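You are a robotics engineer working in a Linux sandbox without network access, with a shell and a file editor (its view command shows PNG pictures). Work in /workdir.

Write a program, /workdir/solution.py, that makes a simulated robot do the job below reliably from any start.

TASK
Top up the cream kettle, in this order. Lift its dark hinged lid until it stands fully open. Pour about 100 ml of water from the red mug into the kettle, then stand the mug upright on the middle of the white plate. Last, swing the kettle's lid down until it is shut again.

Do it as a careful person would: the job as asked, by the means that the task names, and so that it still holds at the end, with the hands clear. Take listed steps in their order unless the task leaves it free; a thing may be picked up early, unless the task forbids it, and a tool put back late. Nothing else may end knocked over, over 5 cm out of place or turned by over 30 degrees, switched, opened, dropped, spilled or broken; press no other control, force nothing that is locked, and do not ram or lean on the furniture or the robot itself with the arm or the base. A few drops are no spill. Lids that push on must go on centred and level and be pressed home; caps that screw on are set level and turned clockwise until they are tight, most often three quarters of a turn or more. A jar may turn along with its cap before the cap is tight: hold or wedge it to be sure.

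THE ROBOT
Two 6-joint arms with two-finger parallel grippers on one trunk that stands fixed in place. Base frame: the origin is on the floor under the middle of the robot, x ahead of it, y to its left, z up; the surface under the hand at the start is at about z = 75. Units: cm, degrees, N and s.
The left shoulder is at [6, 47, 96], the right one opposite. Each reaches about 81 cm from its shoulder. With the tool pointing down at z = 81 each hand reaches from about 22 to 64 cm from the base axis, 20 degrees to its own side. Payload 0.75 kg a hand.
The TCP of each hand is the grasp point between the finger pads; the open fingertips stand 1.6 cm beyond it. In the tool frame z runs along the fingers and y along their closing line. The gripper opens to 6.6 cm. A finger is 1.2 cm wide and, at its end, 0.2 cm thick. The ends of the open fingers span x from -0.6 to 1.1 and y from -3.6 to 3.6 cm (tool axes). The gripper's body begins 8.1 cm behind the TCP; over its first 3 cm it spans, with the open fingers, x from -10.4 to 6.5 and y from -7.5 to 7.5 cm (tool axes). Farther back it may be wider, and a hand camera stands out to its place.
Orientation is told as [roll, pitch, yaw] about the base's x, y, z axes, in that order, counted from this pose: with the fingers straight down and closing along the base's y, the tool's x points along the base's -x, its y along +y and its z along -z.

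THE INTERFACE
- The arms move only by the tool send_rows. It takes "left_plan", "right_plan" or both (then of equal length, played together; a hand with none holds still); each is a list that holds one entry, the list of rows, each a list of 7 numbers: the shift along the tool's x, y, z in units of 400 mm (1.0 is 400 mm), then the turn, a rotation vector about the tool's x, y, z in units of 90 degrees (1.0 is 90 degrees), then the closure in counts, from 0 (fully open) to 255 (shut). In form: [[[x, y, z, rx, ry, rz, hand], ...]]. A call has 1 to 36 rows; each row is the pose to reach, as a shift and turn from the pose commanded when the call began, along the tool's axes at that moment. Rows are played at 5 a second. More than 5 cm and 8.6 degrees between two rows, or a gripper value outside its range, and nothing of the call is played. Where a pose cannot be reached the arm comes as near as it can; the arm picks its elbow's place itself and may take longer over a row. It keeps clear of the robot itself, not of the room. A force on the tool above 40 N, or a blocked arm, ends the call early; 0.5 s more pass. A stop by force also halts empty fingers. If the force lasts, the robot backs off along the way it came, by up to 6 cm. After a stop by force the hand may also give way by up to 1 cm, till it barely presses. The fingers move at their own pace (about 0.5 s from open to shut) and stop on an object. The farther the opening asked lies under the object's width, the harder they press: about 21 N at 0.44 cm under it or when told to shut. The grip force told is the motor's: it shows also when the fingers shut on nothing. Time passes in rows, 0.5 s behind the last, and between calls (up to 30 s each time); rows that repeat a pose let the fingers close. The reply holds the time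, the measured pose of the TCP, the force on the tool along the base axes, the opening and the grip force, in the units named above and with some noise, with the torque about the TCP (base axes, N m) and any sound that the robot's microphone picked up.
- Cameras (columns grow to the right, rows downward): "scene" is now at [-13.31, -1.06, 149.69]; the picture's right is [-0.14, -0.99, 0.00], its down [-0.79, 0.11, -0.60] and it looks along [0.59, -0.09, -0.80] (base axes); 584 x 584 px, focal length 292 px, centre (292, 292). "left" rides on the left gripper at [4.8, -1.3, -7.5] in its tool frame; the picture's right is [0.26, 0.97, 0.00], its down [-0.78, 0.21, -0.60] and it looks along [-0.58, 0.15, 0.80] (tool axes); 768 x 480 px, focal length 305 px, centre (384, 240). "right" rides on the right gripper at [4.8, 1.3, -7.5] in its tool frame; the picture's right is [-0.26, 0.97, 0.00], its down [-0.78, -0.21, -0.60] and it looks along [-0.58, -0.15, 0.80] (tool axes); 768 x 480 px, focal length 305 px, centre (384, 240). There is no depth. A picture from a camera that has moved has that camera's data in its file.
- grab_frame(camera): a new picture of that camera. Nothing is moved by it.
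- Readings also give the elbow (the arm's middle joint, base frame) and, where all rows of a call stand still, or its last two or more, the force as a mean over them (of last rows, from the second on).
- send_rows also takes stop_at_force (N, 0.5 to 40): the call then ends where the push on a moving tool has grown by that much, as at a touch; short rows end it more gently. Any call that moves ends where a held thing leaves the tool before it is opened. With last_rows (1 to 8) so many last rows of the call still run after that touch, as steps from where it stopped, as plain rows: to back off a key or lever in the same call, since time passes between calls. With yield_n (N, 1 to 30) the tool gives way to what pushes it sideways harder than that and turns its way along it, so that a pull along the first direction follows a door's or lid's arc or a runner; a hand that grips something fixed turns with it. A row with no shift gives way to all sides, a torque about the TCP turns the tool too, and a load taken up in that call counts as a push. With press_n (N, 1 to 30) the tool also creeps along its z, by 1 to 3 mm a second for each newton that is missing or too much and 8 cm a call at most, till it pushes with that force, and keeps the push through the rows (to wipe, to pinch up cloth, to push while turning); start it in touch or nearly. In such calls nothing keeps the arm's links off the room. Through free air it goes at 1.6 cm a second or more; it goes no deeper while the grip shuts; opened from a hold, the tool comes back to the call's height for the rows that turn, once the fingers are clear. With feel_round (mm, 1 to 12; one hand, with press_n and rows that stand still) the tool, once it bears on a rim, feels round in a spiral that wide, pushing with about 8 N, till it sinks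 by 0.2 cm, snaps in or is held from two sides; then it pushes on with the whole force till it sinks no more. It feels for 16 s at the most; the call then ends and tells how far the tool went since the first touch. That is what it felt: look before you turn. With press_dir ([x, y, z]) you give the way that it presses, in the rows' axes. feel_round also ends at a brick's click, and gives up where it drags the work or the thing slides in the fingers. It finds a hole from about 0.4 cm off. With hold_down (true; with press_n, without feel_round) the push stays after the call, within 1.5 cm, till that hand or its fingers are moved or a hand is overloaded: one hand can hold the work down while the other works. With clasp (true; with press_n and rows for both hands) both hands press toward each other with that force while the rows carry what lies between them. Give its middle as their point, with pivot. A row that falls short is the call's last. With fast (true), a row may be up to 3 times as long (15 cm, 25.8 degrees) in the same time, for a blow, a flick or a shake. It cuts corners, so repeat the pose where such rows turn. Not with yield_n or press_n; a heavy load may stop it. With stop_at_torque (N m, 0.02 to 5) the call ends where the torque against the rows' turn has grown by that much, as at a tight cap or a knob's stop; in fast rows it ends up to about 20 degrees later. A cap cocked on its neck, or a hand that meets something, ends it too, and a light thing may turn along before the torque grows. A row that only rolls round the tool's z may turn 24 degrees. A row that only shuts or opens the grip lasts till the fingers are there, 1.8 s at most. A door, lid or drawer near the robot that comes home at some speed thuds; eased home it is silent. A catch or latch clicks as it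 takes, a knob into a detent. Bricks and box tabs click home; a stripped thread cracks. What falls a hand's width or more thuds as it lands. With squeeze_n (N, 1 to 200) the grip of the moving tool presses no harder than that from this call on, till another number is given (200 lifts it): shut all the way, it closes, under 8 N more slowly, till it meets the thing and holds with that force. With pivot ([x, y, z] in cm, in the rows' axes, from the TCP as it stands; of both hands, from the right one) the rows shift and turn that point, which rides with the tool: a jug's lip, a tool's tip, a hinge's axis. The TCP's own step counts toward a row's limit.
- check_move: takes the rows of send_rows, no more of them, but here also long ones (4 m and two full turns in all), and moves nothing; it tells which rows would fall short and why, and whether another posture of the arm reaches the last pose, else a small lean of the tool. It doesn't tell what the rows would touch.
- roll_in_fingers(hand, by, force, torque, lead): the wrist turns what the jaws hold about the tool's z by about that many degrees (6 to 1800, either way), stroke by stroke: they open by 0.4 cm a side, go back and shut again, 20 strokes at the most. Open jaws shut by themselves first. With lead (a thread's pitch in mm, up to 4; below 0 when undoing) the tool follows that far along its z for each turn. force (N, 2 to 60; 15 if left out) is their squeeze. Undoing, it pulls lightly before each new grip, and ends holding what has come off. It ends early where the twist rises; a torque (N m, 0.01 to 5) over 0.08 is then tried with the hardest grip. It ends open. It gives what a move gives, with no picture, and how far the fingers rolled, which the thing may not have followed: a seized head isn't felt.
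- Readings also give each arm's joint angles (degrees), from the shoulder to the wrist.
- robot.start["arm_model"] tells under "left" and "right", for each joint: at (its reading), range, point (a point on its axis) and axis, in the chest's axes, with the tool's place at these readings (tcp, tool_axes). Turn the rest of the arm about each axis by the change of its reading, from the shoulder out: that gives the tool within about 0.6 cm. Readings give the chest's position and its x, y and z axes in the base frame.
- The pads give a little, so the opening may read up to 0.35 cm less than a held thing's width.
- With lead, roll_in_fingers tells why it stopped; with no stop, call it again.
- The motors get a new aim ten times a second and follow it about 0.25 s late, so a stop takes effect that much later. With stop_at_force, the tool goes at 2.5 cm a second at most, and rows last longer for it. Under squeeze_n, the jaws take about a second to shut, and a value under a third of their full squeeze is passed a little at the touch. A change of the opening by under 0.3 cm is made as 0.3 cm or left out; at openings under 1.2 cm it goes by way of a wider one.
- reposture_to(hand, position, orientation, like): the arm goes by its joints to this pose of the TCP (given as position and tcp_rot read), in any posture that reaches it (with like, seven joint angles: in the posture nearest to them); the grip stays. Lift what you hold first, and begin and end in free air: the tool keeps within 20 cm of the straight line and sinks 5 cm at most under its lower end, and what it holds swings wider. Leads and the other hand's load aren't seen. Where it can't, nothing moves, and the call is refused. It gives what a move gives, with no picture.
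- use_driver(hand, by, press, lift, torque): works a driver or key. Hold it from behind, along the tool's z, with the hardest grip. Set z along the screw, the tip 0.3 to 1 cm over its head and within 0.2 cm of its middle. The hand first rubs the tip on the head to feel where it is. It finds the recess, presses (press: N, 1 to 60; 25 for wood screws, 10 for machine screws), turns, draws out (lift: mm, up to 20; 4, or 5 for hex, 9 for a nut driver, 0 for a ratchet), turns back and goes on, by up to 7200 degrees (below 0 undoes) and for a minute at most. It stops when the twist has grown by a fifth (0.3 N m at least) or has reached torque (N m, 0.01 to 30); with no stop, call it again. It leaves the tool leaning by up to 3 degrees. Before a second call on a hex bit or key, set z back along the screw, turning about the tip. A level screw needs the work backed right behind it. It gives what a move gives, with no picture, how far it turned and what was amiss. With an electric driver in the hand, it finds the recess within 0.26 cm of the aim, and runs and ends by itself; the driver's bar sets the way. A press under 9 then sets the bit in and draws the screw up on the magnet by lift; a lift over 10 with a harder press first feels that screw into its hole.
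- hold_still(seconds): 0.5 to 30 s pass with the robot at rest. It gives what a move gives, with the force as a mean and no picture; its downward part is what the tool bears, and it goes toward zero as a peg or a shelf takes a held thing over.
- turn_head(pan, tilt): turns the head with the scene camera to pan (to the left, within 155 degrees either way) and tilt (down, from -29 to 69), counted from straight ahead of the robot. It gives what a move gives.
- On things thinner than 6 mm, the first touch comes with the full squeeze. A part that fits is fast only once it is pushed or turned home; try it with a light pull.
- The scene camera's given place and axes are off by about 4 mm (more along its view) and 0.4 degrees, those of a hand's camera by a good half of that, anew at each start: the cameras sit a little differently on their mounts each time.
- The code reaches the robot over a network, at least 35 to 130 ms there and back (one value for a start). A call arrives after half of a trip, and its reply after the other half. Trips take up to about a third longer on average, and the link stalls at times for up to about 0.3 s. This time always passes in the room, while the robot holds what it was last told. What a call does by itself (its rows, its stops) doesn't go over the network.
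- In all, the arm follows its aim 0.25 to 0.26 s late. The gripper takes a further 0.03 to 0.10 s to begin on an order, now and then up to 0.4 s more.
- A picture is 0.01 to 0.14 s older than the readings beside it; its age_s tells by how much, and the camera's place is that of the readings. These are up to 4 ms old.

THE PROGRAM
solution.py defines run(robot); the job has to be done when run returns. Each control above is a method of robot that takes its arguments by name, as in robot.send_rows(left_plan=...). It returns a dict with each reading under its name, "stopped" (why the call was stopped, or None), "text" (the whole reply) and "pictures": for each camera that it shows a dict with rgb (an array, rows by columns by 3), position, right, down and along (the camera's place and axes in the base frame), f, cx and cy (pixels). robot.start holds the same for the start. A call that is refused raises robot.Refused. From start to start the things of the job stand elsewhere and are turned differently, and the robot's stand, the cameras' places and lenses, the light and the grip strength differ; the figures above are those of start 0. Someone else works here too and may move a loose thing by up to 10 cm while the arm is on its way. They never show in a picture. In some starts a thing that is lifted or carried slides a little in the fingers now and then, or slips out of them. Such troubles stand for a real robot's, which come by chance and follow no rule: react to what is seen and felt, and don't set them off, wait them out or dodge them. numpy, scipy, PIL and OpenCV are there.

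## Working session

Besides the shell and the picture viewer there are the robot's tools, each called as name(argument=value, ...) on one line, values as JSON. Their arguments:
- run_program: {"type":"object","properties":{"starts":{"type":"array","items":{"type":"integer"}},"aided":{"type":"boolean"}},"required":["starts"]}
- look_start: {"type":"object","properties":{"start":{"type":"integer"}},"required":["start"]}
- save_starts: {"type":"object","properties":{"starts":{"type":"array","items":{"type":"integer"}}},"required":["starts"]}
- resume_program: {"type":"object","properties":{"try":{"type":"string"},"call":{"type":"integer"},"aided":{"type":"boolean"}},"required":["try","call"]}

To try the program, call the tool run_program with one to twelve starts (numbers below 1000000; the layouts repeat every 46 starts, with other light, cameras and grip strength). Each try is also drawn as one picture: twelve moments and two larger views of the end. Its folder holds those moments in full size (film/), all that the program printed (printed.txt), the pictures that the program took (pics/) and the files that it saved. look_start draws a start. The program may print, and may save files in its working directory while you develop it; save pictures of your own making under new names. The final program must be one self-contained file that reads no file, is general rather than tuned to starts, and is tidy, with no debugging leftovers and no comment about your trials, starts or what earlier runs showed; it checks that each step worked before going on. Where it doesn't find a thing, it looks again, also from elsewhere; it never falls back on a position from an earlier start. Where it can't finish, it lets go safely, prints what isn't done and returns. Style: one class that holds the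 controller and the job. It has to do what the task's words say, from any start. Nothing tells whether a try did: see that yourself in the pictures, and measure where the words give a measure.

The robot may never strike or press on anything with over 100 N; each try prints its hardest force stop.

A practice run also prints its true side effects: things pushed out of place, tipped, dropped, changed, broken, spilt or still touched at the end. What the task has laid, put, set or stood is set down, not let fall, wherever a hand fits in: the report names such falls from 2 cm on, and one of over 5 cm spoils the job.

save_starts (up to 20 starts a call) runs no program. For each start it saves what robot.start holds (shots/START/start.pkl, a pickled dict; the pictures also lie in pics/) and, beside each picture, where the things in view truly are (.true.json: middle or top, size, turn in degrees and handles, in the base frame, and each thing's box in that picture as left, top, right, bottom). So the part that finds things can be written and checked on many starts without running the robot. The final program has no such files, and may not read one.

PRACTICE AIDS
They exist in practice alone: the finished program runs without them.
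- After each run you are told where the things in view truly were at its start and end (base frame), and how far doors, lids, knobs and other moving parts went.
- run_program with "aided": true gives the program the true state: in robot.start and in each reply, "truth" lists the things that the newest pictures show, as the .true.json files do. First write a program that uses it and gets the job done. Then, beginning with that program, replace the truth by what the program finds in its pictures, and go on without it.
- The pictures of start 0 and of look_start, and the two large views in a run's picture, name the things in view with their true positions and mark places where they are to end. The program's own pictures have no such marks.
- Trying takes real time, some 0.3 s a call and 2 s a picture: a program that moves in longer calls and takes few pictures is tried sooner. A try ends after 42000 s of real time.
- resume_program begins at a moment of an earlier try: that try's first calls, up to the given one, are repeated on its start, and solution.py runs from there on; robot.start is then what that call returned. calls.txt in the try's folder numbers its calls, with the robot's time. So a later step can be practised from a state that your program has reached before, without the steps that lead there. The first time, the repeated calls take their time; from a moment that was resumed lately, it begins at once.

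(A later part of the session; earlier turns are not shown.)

View /workdir/v/a.png

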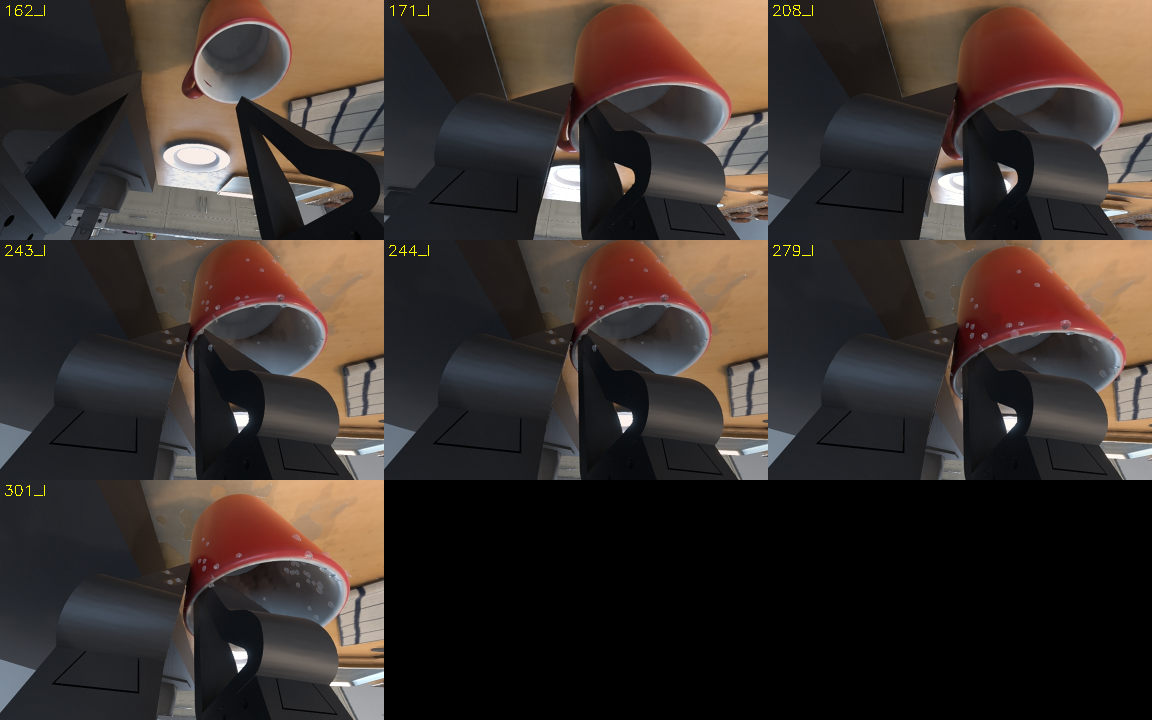

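run_program(starts=[1075,1076,1077,1078,1079,1080,1081,1082,1083,1084,1085])

```text
start 1075: the program ran to its end; ended at 736 s after 231 calls; force stops 0; side effects: none; picture: runs/082_start1075/film.png
truly, at the start (base frame, cm): kettle lid middle [47.9, 14.1, 94.9], turned to -0.0 degrees (shut 0.0, open 82.0); mug middle [29.7, -5.3, 79.7], turned 179.0 degrees; kettle middle [48.5, 16.9, 84.8], turned 79.0 degrees; side plate middle [29.9, -34.9, 76.1], turned 179.0 degrees; teaspoon middle [30.0, 65.0, 75.7], turned -90.0 degrees; dial middle [50.0, 74.5, 79.8], turned to 0.0 degrees (shut 0.0, open 355.0)
truly, at the end (base frame, cm): kettle lid middle [47.8, 14.9, 94.9], turned to -0.0 degrees (shut 0.0, open 82.0); mug middle [28.2, -34.4, 80.2], turned 175.0 degrees; kettle middle [48.2, 17.7, 84.8], turned 83.0 degrees; side plate middle [29.9, -34.9, 76.1], turned 179.0 degrees; lid middle [52.0, 37.0, 85.3], turned -80.0 degrees; teaspoon middle [30.0, 65.0, 75.7], turned -90.0 degrees; dial middle [50.0, 74.5, 79.8], turned to 0.0 degrees (shut 0.0, open 355.0); choc spread jar middle [52.0, 37.0, 80.5], turned -80.0 degrees
truly, parts that move: kettle lid turns from 0 (shut) to 82 (open) degrees: -0 at the start, -0 to 82 on the way, -0 at the end; dial turns from 0 (shut) to 355 (open) degrees: 0 at the start, 0 to 0 on the way, 0 at the end; kitchen scale tare button slides from 0 (shut) to 2 (open) mm: -0 at the start, -0 to -0 on the way, -0 at the end; kettle switch turns from 0 (shut) to 14 (open) degrees: -0 at the start, -0 to -0 on the way, 0 at the end
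poured about 96 ml
done

start 1076: the program ran to its end; ended at 959 s after 313 calls; force stops 0; side effects: none; picture: runs/082_start1076/film.png
truly, at the start (base frame, cm): kettle lid middle [54.2, 10.3, 94.9], turned to -0.0 degrees (shut 0.0, open 82.0); mug middle [38.2, -15.3, 79.7], turned -54.0 degrees; kettle middle [53.1, 12.8, 84.8], turned 115.0 degrees; side plate middle [35.7, -39.2, 76.1], turned -88.0 degrees; teaspoon middle [35.0, 65.0, 75.7], turned -90.0 degrees
truly, at the end (base frame, cm): kettle lid middle [54.3, 10.2, 94.9], turned to -0.0 degrees (shut 0.0, open 82.0); mug middle [37.3, -39.1, 80.2], turned 3.0 degrees; kettle middle [52.9, 12.7, 84.8], turned 120.0 degrees; side plate middle [35.7, -39.2, 76.1], turned -88.0 degrees; teaspoon middle [35.0, 65.0, 75.7], turned -90.0 degrees; lid middle [57.0, 37.0, 85.3], turned -80.0 degrees; dial middle [55.0, 74.5, 79.8], turned to 0.0 degrees (shut 0.0, open 355.0)
truly, parts that move: kettle lid turns from 0 (shut) to 82 (open) degrees: -0 at the start, -0 to 82 on the way, -0 at the end; dial turns from 0 (shut) to 355 (open) degrees: 0 at the start, 0 to 0 on the way, 0 at the end; kettle switch turns from 0 (shut) to 14 (open) degrees: 0 at the start, 0 to 0 on the way, 0 at the end
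trouble: the lid is still caught
trouble: the lid is still caught
poured about 98 ml
done

start 1077: the program ran to its end; ended at 815 s after 236 calls; force stops 0; side effects: none; picture: runs/082_start1077/film.png
truly, at the start (base frame, cm): kettle lid middle [46.3, 14.7, 94.9], turned to -0.0 degrees (shut 0.0, open 82.0); mug middle [35.3, -12.3, 79.7], turned -70.0 degrees; kettle middle [43.8, 13.6, 84.8], turned -155.0 degrees; side plate middle [29.8, -32.4, 76.1], turned -5.0 degrees; kettle switch middle [37.5, 21.3, 77.2], turned to -0.0 degrees (shut 0.0, open 14.0)
truly, at the end (base frame, cm): kettle lid middle [46.3, 14.7, 94.9], turned to -0.0 degrees (shut 0.0, open 82.0); mug middle [27.6, -32.3, 80.2], turned 180.0 degrees; kettle middle [43.8, 13.6, 84.8], turned -156.0 degrees; side plate middle [29.8, -32.4, 76.1], turned -5.0 degrees; lid middle [52.0, 37.0, 85.3], turned -80.0 degrees; teaspoon middle [30.0, 65.0, 75.7], turned -90.0 degrees; dial middle [50.0, 74.5, 79.8], turned to 0.0 degrees (shut 0.0, open 355.0); choc spread jar middle [52.0, 37.0, 80.5], turned -80.0 degrees; kitchen timer middle [50.0, 74.5, 76.7], turned -75.0 degrees
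truly, parts that move: kettle lid turns from 0 (shut) to 82 (open) degrees: -0 at the start, -0 to 82 on the way, -0 at the end; kettle switch turns from 0 (shut) to 14 (open) degrees: -0 at the start, -0 to -0 on the way, 0 at the end; dial turns from 0 (shut) to 355 (open) degrees: 0 at the start, 0 to 0 on the way, 0 at the end; kitchen scale tare button slides from 0 (shut) to 2 (open) mm: -0 at the start, -0 to -0 on the way, -0 at the end
poured about 99 ml
done

start 1078: the program ran to its end; ended at 725 s after 214 calls; force stops 0; side effects: none; picture: runs/082_start1078/film.png
truly, at the start (base frame, cm): kettle lid middle [49.3, 8.6, 94.9], turned to -0.0 degrees (shut 0.0, open 82.0); mug middle [34.1, -10.2, 79.7], turned -78.0 degrees; kettle middle [50.5, 11.2, 84.8], turned 65.0 degrees; side plate middle [33.6, -44.2, 76.1], turned -124.0 degrees
truly, at the end (base frame, cm): kettle lid middle [49.3, 9.2, 94.9], turned to -0.0 degrees (shut 0.0, open 82.0); mug middle [34.0, -46.1, 80.2], turned -83.0 degrees; kettle middle [50.2, 11.8, 84.8], turned 71.0 degrees; side plate middle [33.6, -44.2, 76.1], turned -124.0 degrees; teaspoon middle [35.0, 60.0, 75.7], turned -90.0 degrees; dial middle [55.0, 69.5, 79.8], turned to 0.0 degrees (shut 0.0, open 355.0); lid middle [57.0, 32.0, 85.3], turned -80.0 degrees; kitchen timer middle [55.0, 69.5, 76.7], turned -75.0 degrees
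truly, parts that move: kettle lid turns from 0 (shut) to 82 (open) degrees: -0 at the start, -0 to 82 on the way, -0 at the end; dial turns from 0 (shut) to 355 (open) degrees: 0 at the start, 0 to 0 on the way, 0 at the end; kettle switch turns from 0 (shut) to 14 (open) degrees: -0 at the start, -0 to -0 on the way, 0 at the end; kitchen scale tare button slides from 0 (shut) to 2 (open) mm: -0 at the start, -0 to -0 on the way, -0 at the end
poured about 107 ml
done

start 1079: the program ran to its end; ended at 741 s after 236 calls; force stops 0; side effects: none; picture: runs/082_start1079/film.png
truly, at the start (base frame, cm): kettle lid middle [57.3, 4.8, 94.9], turned to -0.0 degrees (shut 0.0, open 82.0); mug middle [36.6, -2.3, 79.7], turned 167.0 degrees; kettle middle [57.1, 7.6, 84.8], turned 96.0 degrees; side plate middle [31.7, -43.3, 76.1], turned 74.0 degrees; teaspoon middle [35.0, 60.0, 75.7], turned -90.0 degrees
truly, at the end (base frame, cm): kettle lid middle [57.6, 4.9, 94.9], turned to -0.0 degrees (shut 0.0, open 82.0); mug middle [29.9, -43.2, 80.2], turned -173.0 degrees; kettle middle [57.2, 7.7, 84.8], turned 99.0 degrees; side plate middle [31.7, -43.3, 76.1], turned 74.0 degrees; teaspoon middle [35.0, 60.0, 75.7], turned -90.0 degrees; lid middle [57.0, 32.0, 85.3], turned -80.0 degrees
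truly, parts that move: kettle lid turns from 0 (shut) to 82 (open) degrees: -0 at the start, -0 to 82 on the way, -0 at the end; dial turns from 0 (shut) to 355 (open) degrees: 0 at the start, 0 to 0 on the way, 0 at the end; kettle switch turns from 0 (shut) to 14 (open) degrees: 0 at the start, 0 to 0 on the way, 0 at the end
poured about 100 ml
done

start 1080: the program ran to its end; ended at 694 s after 210 calls; force stops 0; side effects: none; picture: runs/082_start1080/film.png
truly, at the start (base frame, cm): kettle lid middle [46.6, 9.3, 94.9], turned to -0.0 degrees (shut 0.0, open 82.0); mug middle [30.3, -12.5, 79.7], turned -82.0 degrees; kettle middle [47.6, 11.9, 84.8], turned 69.0 degrees; side plate middle [31.3, -38.6, 76.1], turned -178.0 degrees; lid middle [52.0, 32.0, 85.3], turned -80.0 degrees
truly, at the end (base frame, cm): kettle lid middle [46.6, 9.9, 94.9], turned to -0.0 degrees (shut 0.0, open 82.0); mug middle [29.4, -39.1, 80.2], turned -150.0 degrees; kettle middle [47.4, 12.5, 84.8], turned 74.0 degrees; side plate middle [31.3, -38.6, 76.1], turned -178.0 degrees; teaspoon middle [30.0, 60.0, 75.7], turned -90.0 degrees; dial middle [50.0, 69.5, 79.8], turned to 0.0 degrees (shut 0.0, open 355.0); lid middle [52.0, 32.0, 85.3], turned -80.0 degrees; kitchen timer middle [50.0, 69.5, 76.7], turned -75.0 degrees
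truly, parts that move: kettle lid turns from 0 (shut) to 82 (open) degrees: -0 at the start, -0 to 82 on the way, -0 at the end; dial turns from 0 (shut) to 355 (open) degrees: 0 at the start, 0 to 0 on the way, 0 at the end; kettle switch turns from 0 (shut) to 14 (open) degrees: 0 at the start, 0 to 0 on the way, 0 at the end
poured about 102 ml
done

start 1081: the program ran to its end; ended at 792 s after 226 calls; force stops 0; side effects: none; picture: runs/082_start1081/film.png
truly, at the start (base frame, cm): kettle lid middle [47.8, 19.2, 94.9], turned to -0.0 degrees (shut 0.0, open 82.0); mug middle [30.3, 1.8, 79.7], turned 129.0 degrees; kettle middle [47.9, 22.0, 84.8], turned 90.0 degrees; side plate middle [28.9, -21.8, 76.1], turned -83.0 degrees; lid middle [52.0, 42.0, 85.3], turned -80.0 degrees
truly, at the end (base frame, cm): kettle lid middle [47.6, 19.2, 94.9], turned to -0.0 degrees (shut 0.0, open 82.0); mug middle [29.6, -20.4, 80.2], turned 58.0 degrees; kettle middle [47.4, 22.0, 84.8], turned 95.0 degrees; side plate middle [28.9, -21.8, 76.1], turned -83.0 degrees; lid middle [52.0, 42.0, 85.3], turned -80.0 degrees; teaspoon middle [30.0, 70.0, 75.7], turned -90.0 degrees; choc spread jar middle [52.0, 42.0, 80.5], turned -80.0 degrees; dial middle [50.0, 79.5, 79.8], turned to 0.0 degrees (shut 0.0, open 355.0)
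truly, parts that move: kettle lid turns from 0 (shut) to 82 (open) degrees: -0 at the start, -0 to 82 on the way, -0 at the end; dial turns from 0 (shut) to 355 (open) degrees: 0 at the start, 0 to 0 on the way, 0 at the end; kitchen scale tare button slides from 0 (shut) to 2 (open) mm: -0 at the start, -0 to -0 on the way, -0 at the end; kettle switch turns from 0 (shut) to 14 (open) degrees: -0 at the start, -0 to -0 on the way, 0 at the end
poured about 96 ml
done

start 1082: the program ran to its end; ended at 833 s after 235 calls; force stops 0; side effects: none; picture: runs/082_start1082/film.png
truly, at the start (base frame, cm): kettle lid middle [54.5, 21.3, 94.9], turned to -0.0 degrees (shut 0.0, open 82.0); mug middle [32.6, -0.1, 79.7], turned -110.0 degrees; kettle middle [52.8, 19.0, 84.8], turned -124.0 degrees; side plate middle [32.4, -28.4, 76.1], turned 101.0 degrees; teaspoon middle [35.0, 70.0, 75.7], turned -90.0 degrees
truly, at the end (base frame, cm): kettle lid middle [54.5, 21.3, 94.9], turned to -0.0 degrees (shut 0.0, open 82.0); mug middle [30.7, -28.9, 80.2], turned -168.0 degrees; kettle middle [52.9, 19.1, 84.8], turned -125.0 degrees; side plate middle [32.4, -28.4, 76.1], turned 101.0 degrees; lid middle [57.0, 42.0, 85.3], turned -80.0 degrees; teaspoon middle [35.0, 70.0, 75.7], turned -90.0 degrees; choc spread jar middle [57.0, 42.0, 80.5], turned -80.0 degrees
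truly, parts that move: kettle lid turns from 0 (shut) to 82 (open) degrees: -0 at the start, -0 to 82 on the way, -0 at the end; kettle switch turns from 0 (shut) to 14 (open) degrees: -0 at the start, -0 to -0 on the way, 0 at the end; kitchen scale tare button slides from 0 (shut) to 2 (open) mm: -0 at the start, -0 to -0 on the way, -0 at the end
poured about 98 ml
done

start 1083: the program ran to its end; ended at 647 s after 220 calls; force stops 0; side effects: none; picture: runs/082_start1083/film.png
truly, at the start (base frame, cm): kettle lid middle [54.5, 29.0, 94.9], turned to -0.0 degrees (shut 0.0, open 82.0); mug middle [48.4, -1.3, 79.7], turned -165.0 degrees; kettle middle [56.0, 26.7, 84.8], turned -57.0 degrees; side plate middle [42.8, -27.9, 76.1], turned 53.0 degrees
truly, at the end (base frame, cm): kettle lid middle [54.7, 29.2, 94.9], turned to -0.0 degrees (shut 0.0, open 82.0); mug middle [41.1, -28.3, 80.2], turned -180.0 degrees; kettle middle [56.1, 26.8, 84.8], turned -58.0 degrees; side plate middle [42.8, -27.9, 76.1], turned 53.0 degrees; lid middle [67.0, 52.0, 85.3], turned -80.0 degrees
truly, parts that move: kettle lid turns from 0 (shut) to 82 (open) degrees: -0 at the start, -0 to 82 on the way, -0 at the end; kettle switch turns from 0 (shut) to 14 (open) degrees: -0 at the start, -0 to -0 on the way, 0 at the end; kitchen scale tare button slides from 0 (shut) to 2 (open) mm: -0 at the start, -0 to -0 on the way, -0 at the end
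poured about 99 ml
done

start 1084: the program ran to its end; ended at 718 s after 215 calls; force stops 0; side effects: none; picture: runs/082_start1084/film.png
truly, at the start (base frame, cm): kettle lid middle [59.4, 28.2, 94.9], turned to -0.0 degrees (shut 0.0, open 82.0); mug middle [38.2, 3.7, 79.7], turned -159.0 degrees; kettle middle [59.3, 25.4, 84.8], turned -92.0 degrees; side plate middle [33.6, -25.9, 76.1], turned 0.0 degrees; kettle switch middle [49.6, 23.3, 77.2], turned to -0.0 degrees (shut 0.0, open 14.0)
truly, at the end (base frame, cm): kettle lid middle [59.5, 28.3, 94.9], turned to -0.0 degrees (shut 0.0, open 82.0); mug middle [31.8, -26.6, 80.2], turned -160.0 degrees; kettle middle [59.4, 25.5, 84.8], turned -90.0 degrees; side plate middle [33.6, -25.9, 76.1], turned 1.0 degrees; lid middle [62.0, 47.0, 85.3], turned -80.0 degrees; teaspoon middle [40.0, 75.0, 75.7], turned -90.0 degrees
truly, parts that move: kettle lid turns from 0 (shut) to 82 (open) degrees: -0 at the start, -0 to 82 on the way, -0 at the end; kettle switch turns from 0 (shut) to 14 (open) degrees: -0 at the start, -0 to -0 on the way, 0 at the end; kitchen scale tare button slides from 0 (shut) to 2 (open) mm: -0 at the start, -0 to -0 on the way, -0 at the end; dial turns from 0 (shut) to 355 (open) degrees: 0 at the start, 0 to 0 on the way, 0 at the end
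poured about 100 ml
done

start 1085: the program ran to its end; ended at 564 s after 205 calls; force stops 0; side effects: none; picture: runs/082_start1085/film.png
truly, at the start (base frame, cm): kettle lid middle [46.1, 21.0, 94.9], turned to -0.0 degrees (shut 0.0, open 82.0); mug middle [28.8, -4.6, 79.7], turned 139.0 degrees; kettle middle [48.9, 20.8, 84.8], turned -3.0 degrees; side plate middle [31.7, -35.2, 76.1], turned -176.0 degrees; lid middle [57.0, 37.0, 85.3], turned -80.0 degrees; kettle switch middle [50.8, 11.1, 77.2], turned to -0.0 degrees (shut 0.0, open 14.0)
truly, at the end (base frame, cm): kettle lid middle [46.1, 21.0, 94.9], turned to -0.0 degrees (shut 0.0, open 82.0); mug middle [30.0, -34.6, 80.2], turned 154.0 degrees; kettle middle [48.9, 20.8, 84.8], turned -3.0 degrees; side plate middle [31.7, -35.2, 76.1], turned -176.0 degrees; teaspoon middle [35.0, 65.0, 75.7], turned -90.0 degrees; lid middle [57.0, 37.0, 85.3], turned -80.0 degrees; dial middle [55.0, 74.5, 79.8], turned to 0.0 degrees (shut 0.0, open 355.0)
truly, parts that move: kettle lid turns from 0 (shut) to 82 (open) degrees: -0 at the start, -0 to 82 on the way, -0 at the end; kettle switch turns from 0 (shut) to 14 (open) degrees: -0 at the start, -0 to -0 on the way, 0 at the end; dial turns from 0 (shut) to 355 (open) degrees: 0 at the start, 0 to 0 on the way, 0 at the end; kitchen scale tare button slides from 0 (shut) to 2 (open) mm: -0 at the start, -0 to -0 on the way, -0 at the end
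poured about 101 ml
done
```

```bash
cd /workdir && cmp solution.py old/solution_079.py && echo same && python -m py_compile solution.py && wc -l solution.py && grep -nE "open\(|pickle|truth|imwrite|\.save\(|np\.load" solution.py; grep -nE "^class |^def |^import |^from " solution.py
```

```text
same
1479 solution.py
658:def mouth_is_open(view, kettle):
1127:            lid_angle = LID_OPEN if mouth_is_open(view, best_fit(fits.values())[0]) else lowered
6:import itertools
8:import cv2
9:import numpy as np
10:from scipy import ndimage, optimize
11:from scipy.sparse.csgraph import dijkstra
12:from scipy.spatial import cKDTree
13:from scipy.spatial.transform import Rotation, Slerp
31:def length(v):
35:def unit(v):
39:def wrap(angle):
43:def ramp(value, low, high):
47:def heading(angle):
52:def bearing(v):
56:def shift(direction, distance=1.0):
63:def turn(axis, angle):
69:def twist(vector):
74:def twist_of(pose):
78:def spot(pose):
82:def attitude(pose):
86:def yaw_of(pose):
90:def tilt_of(pose):
94:def upright(position, yaw):
98:def invert(pose):
102:def place(pose, points):
106:def paces(poses, step, swing):
112:def alike(pose, other, step, swing):
116:def resample(poses, marks, wanted):
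123:def subdivide(poses, step, swing):
128:def eased(poses, pace):
136:def combinations(*choices):
142:def circle(radius, z=0.0, start=0.0, end=360.0, count=120):
146:def polyline(corners, gap):
153:def lathe(profile, gap):
157:def tube(corners, radius, gap):
164:def box(xs, ys, zs, gap):
170:def painted(*parts):
174:def lid_pose(angle):
179:def lid_shape(gap):
185:def with_spout(points):
191:def kettle_shape(gap, lid_angle=None):
201:def mug_shape(gap):
207:def plate_shape(gap):
211:def finger_shape(side, opening, gap):
220:def hand_shape(gap, opening=None):
241:def joints_of(hand, tool):
255:def tool_of(hand, joints):
262:def parking(hand):
267:def remoteness(hand, poses):
272:def drop(mugs):
277:def softness(hand, pose):
282:def unease(margin):
287:def strain(hand, tools):
299:def crowding(hand, tools, room, body, wanted):
310:def waypoints(start, goal, rng, mug_in_tool):
323:def route(hand, start, goal, room, body, rng, mug_in_tool, patience):
373:def project(view, points):
380:def sample(image, pixels):
385:def level_grid(centre, half, cell):
390:def colour_maps(view):
406:def render(view, points):
414:def agreement(view, maps, points, colours):
421:def outline_steps(view, points):
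436:def match_shape(view, maps, shape, position, yaws):
464:def likely_places(view, maps, shape, height, ring, count):
480:def find_shape(view, maps, shape, height, ring, yaws):
486:def find_things(view):
500:def silhouette(view, points, margin):
507:def finger_mask(view, tool, opening):
514:def brightness(view):
520:def warmth(view):
526:def edge(points, sign=1.0):
531:def search_edges(view, feature, edges, pose, reach, scales):
554:def fit_edges(view, feature, edges, pose, leeway, widths=(0.6, 0.35, 0.2, 0.12)):
588:def best_fit(fits):
592:def handle_turn(view, mug):
603:def water_depth(view, mug):
614:def bare_share(view, maps, points):
619:def lid_edges(eye, angle):
630:def mug_edges(eye):
639:def fit_hold(view, tool, mug_in_tool):
658:def mouth_is_open(view, kettle):
687:def path_strain(hand, paths):
693:def cheapest(costs, further_cost):
703:def knob_grip(lid_angle, swivel, lean_shut, lean_open):
709:def plan_knob(hand, kettle):
722:def pry_path(swivel, side, lean):
735:def plan_pry(hand, kettle):
746:def plan_press(hand, kettle):
756:def fork_path(shutting, side, lean_shut, lean_open, flatter):
775:def plan_fork(hand, kettle, shutting):
783:def rim_grip(azimuth, side, lean):
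789:def rim_grips(hand, mug, room):
796:def on_edge(mug, toward, tilt):
802:def kept_at(tilt):
810:def pouring_tilts(volume, keep):
818:def pouring(hand, kettle, tilts, aim, lip, least_height, drawn_back):
832:def plan_pour(hand, kettle, mug, grip, tilts, room):
846:def plan_take(hand, kettle, mug, tilts, room):
854:def plan_carry(hand, mug, goal, room):
861:def best_plan(plans, purpose):
869:def viewpoints(hand, name, thing, camera_in_tool, room, count):
897:def fit_offsets(hand, joints, seen_from_tool, guess):
914:class KettleJob:
1478:def run(robot):
```

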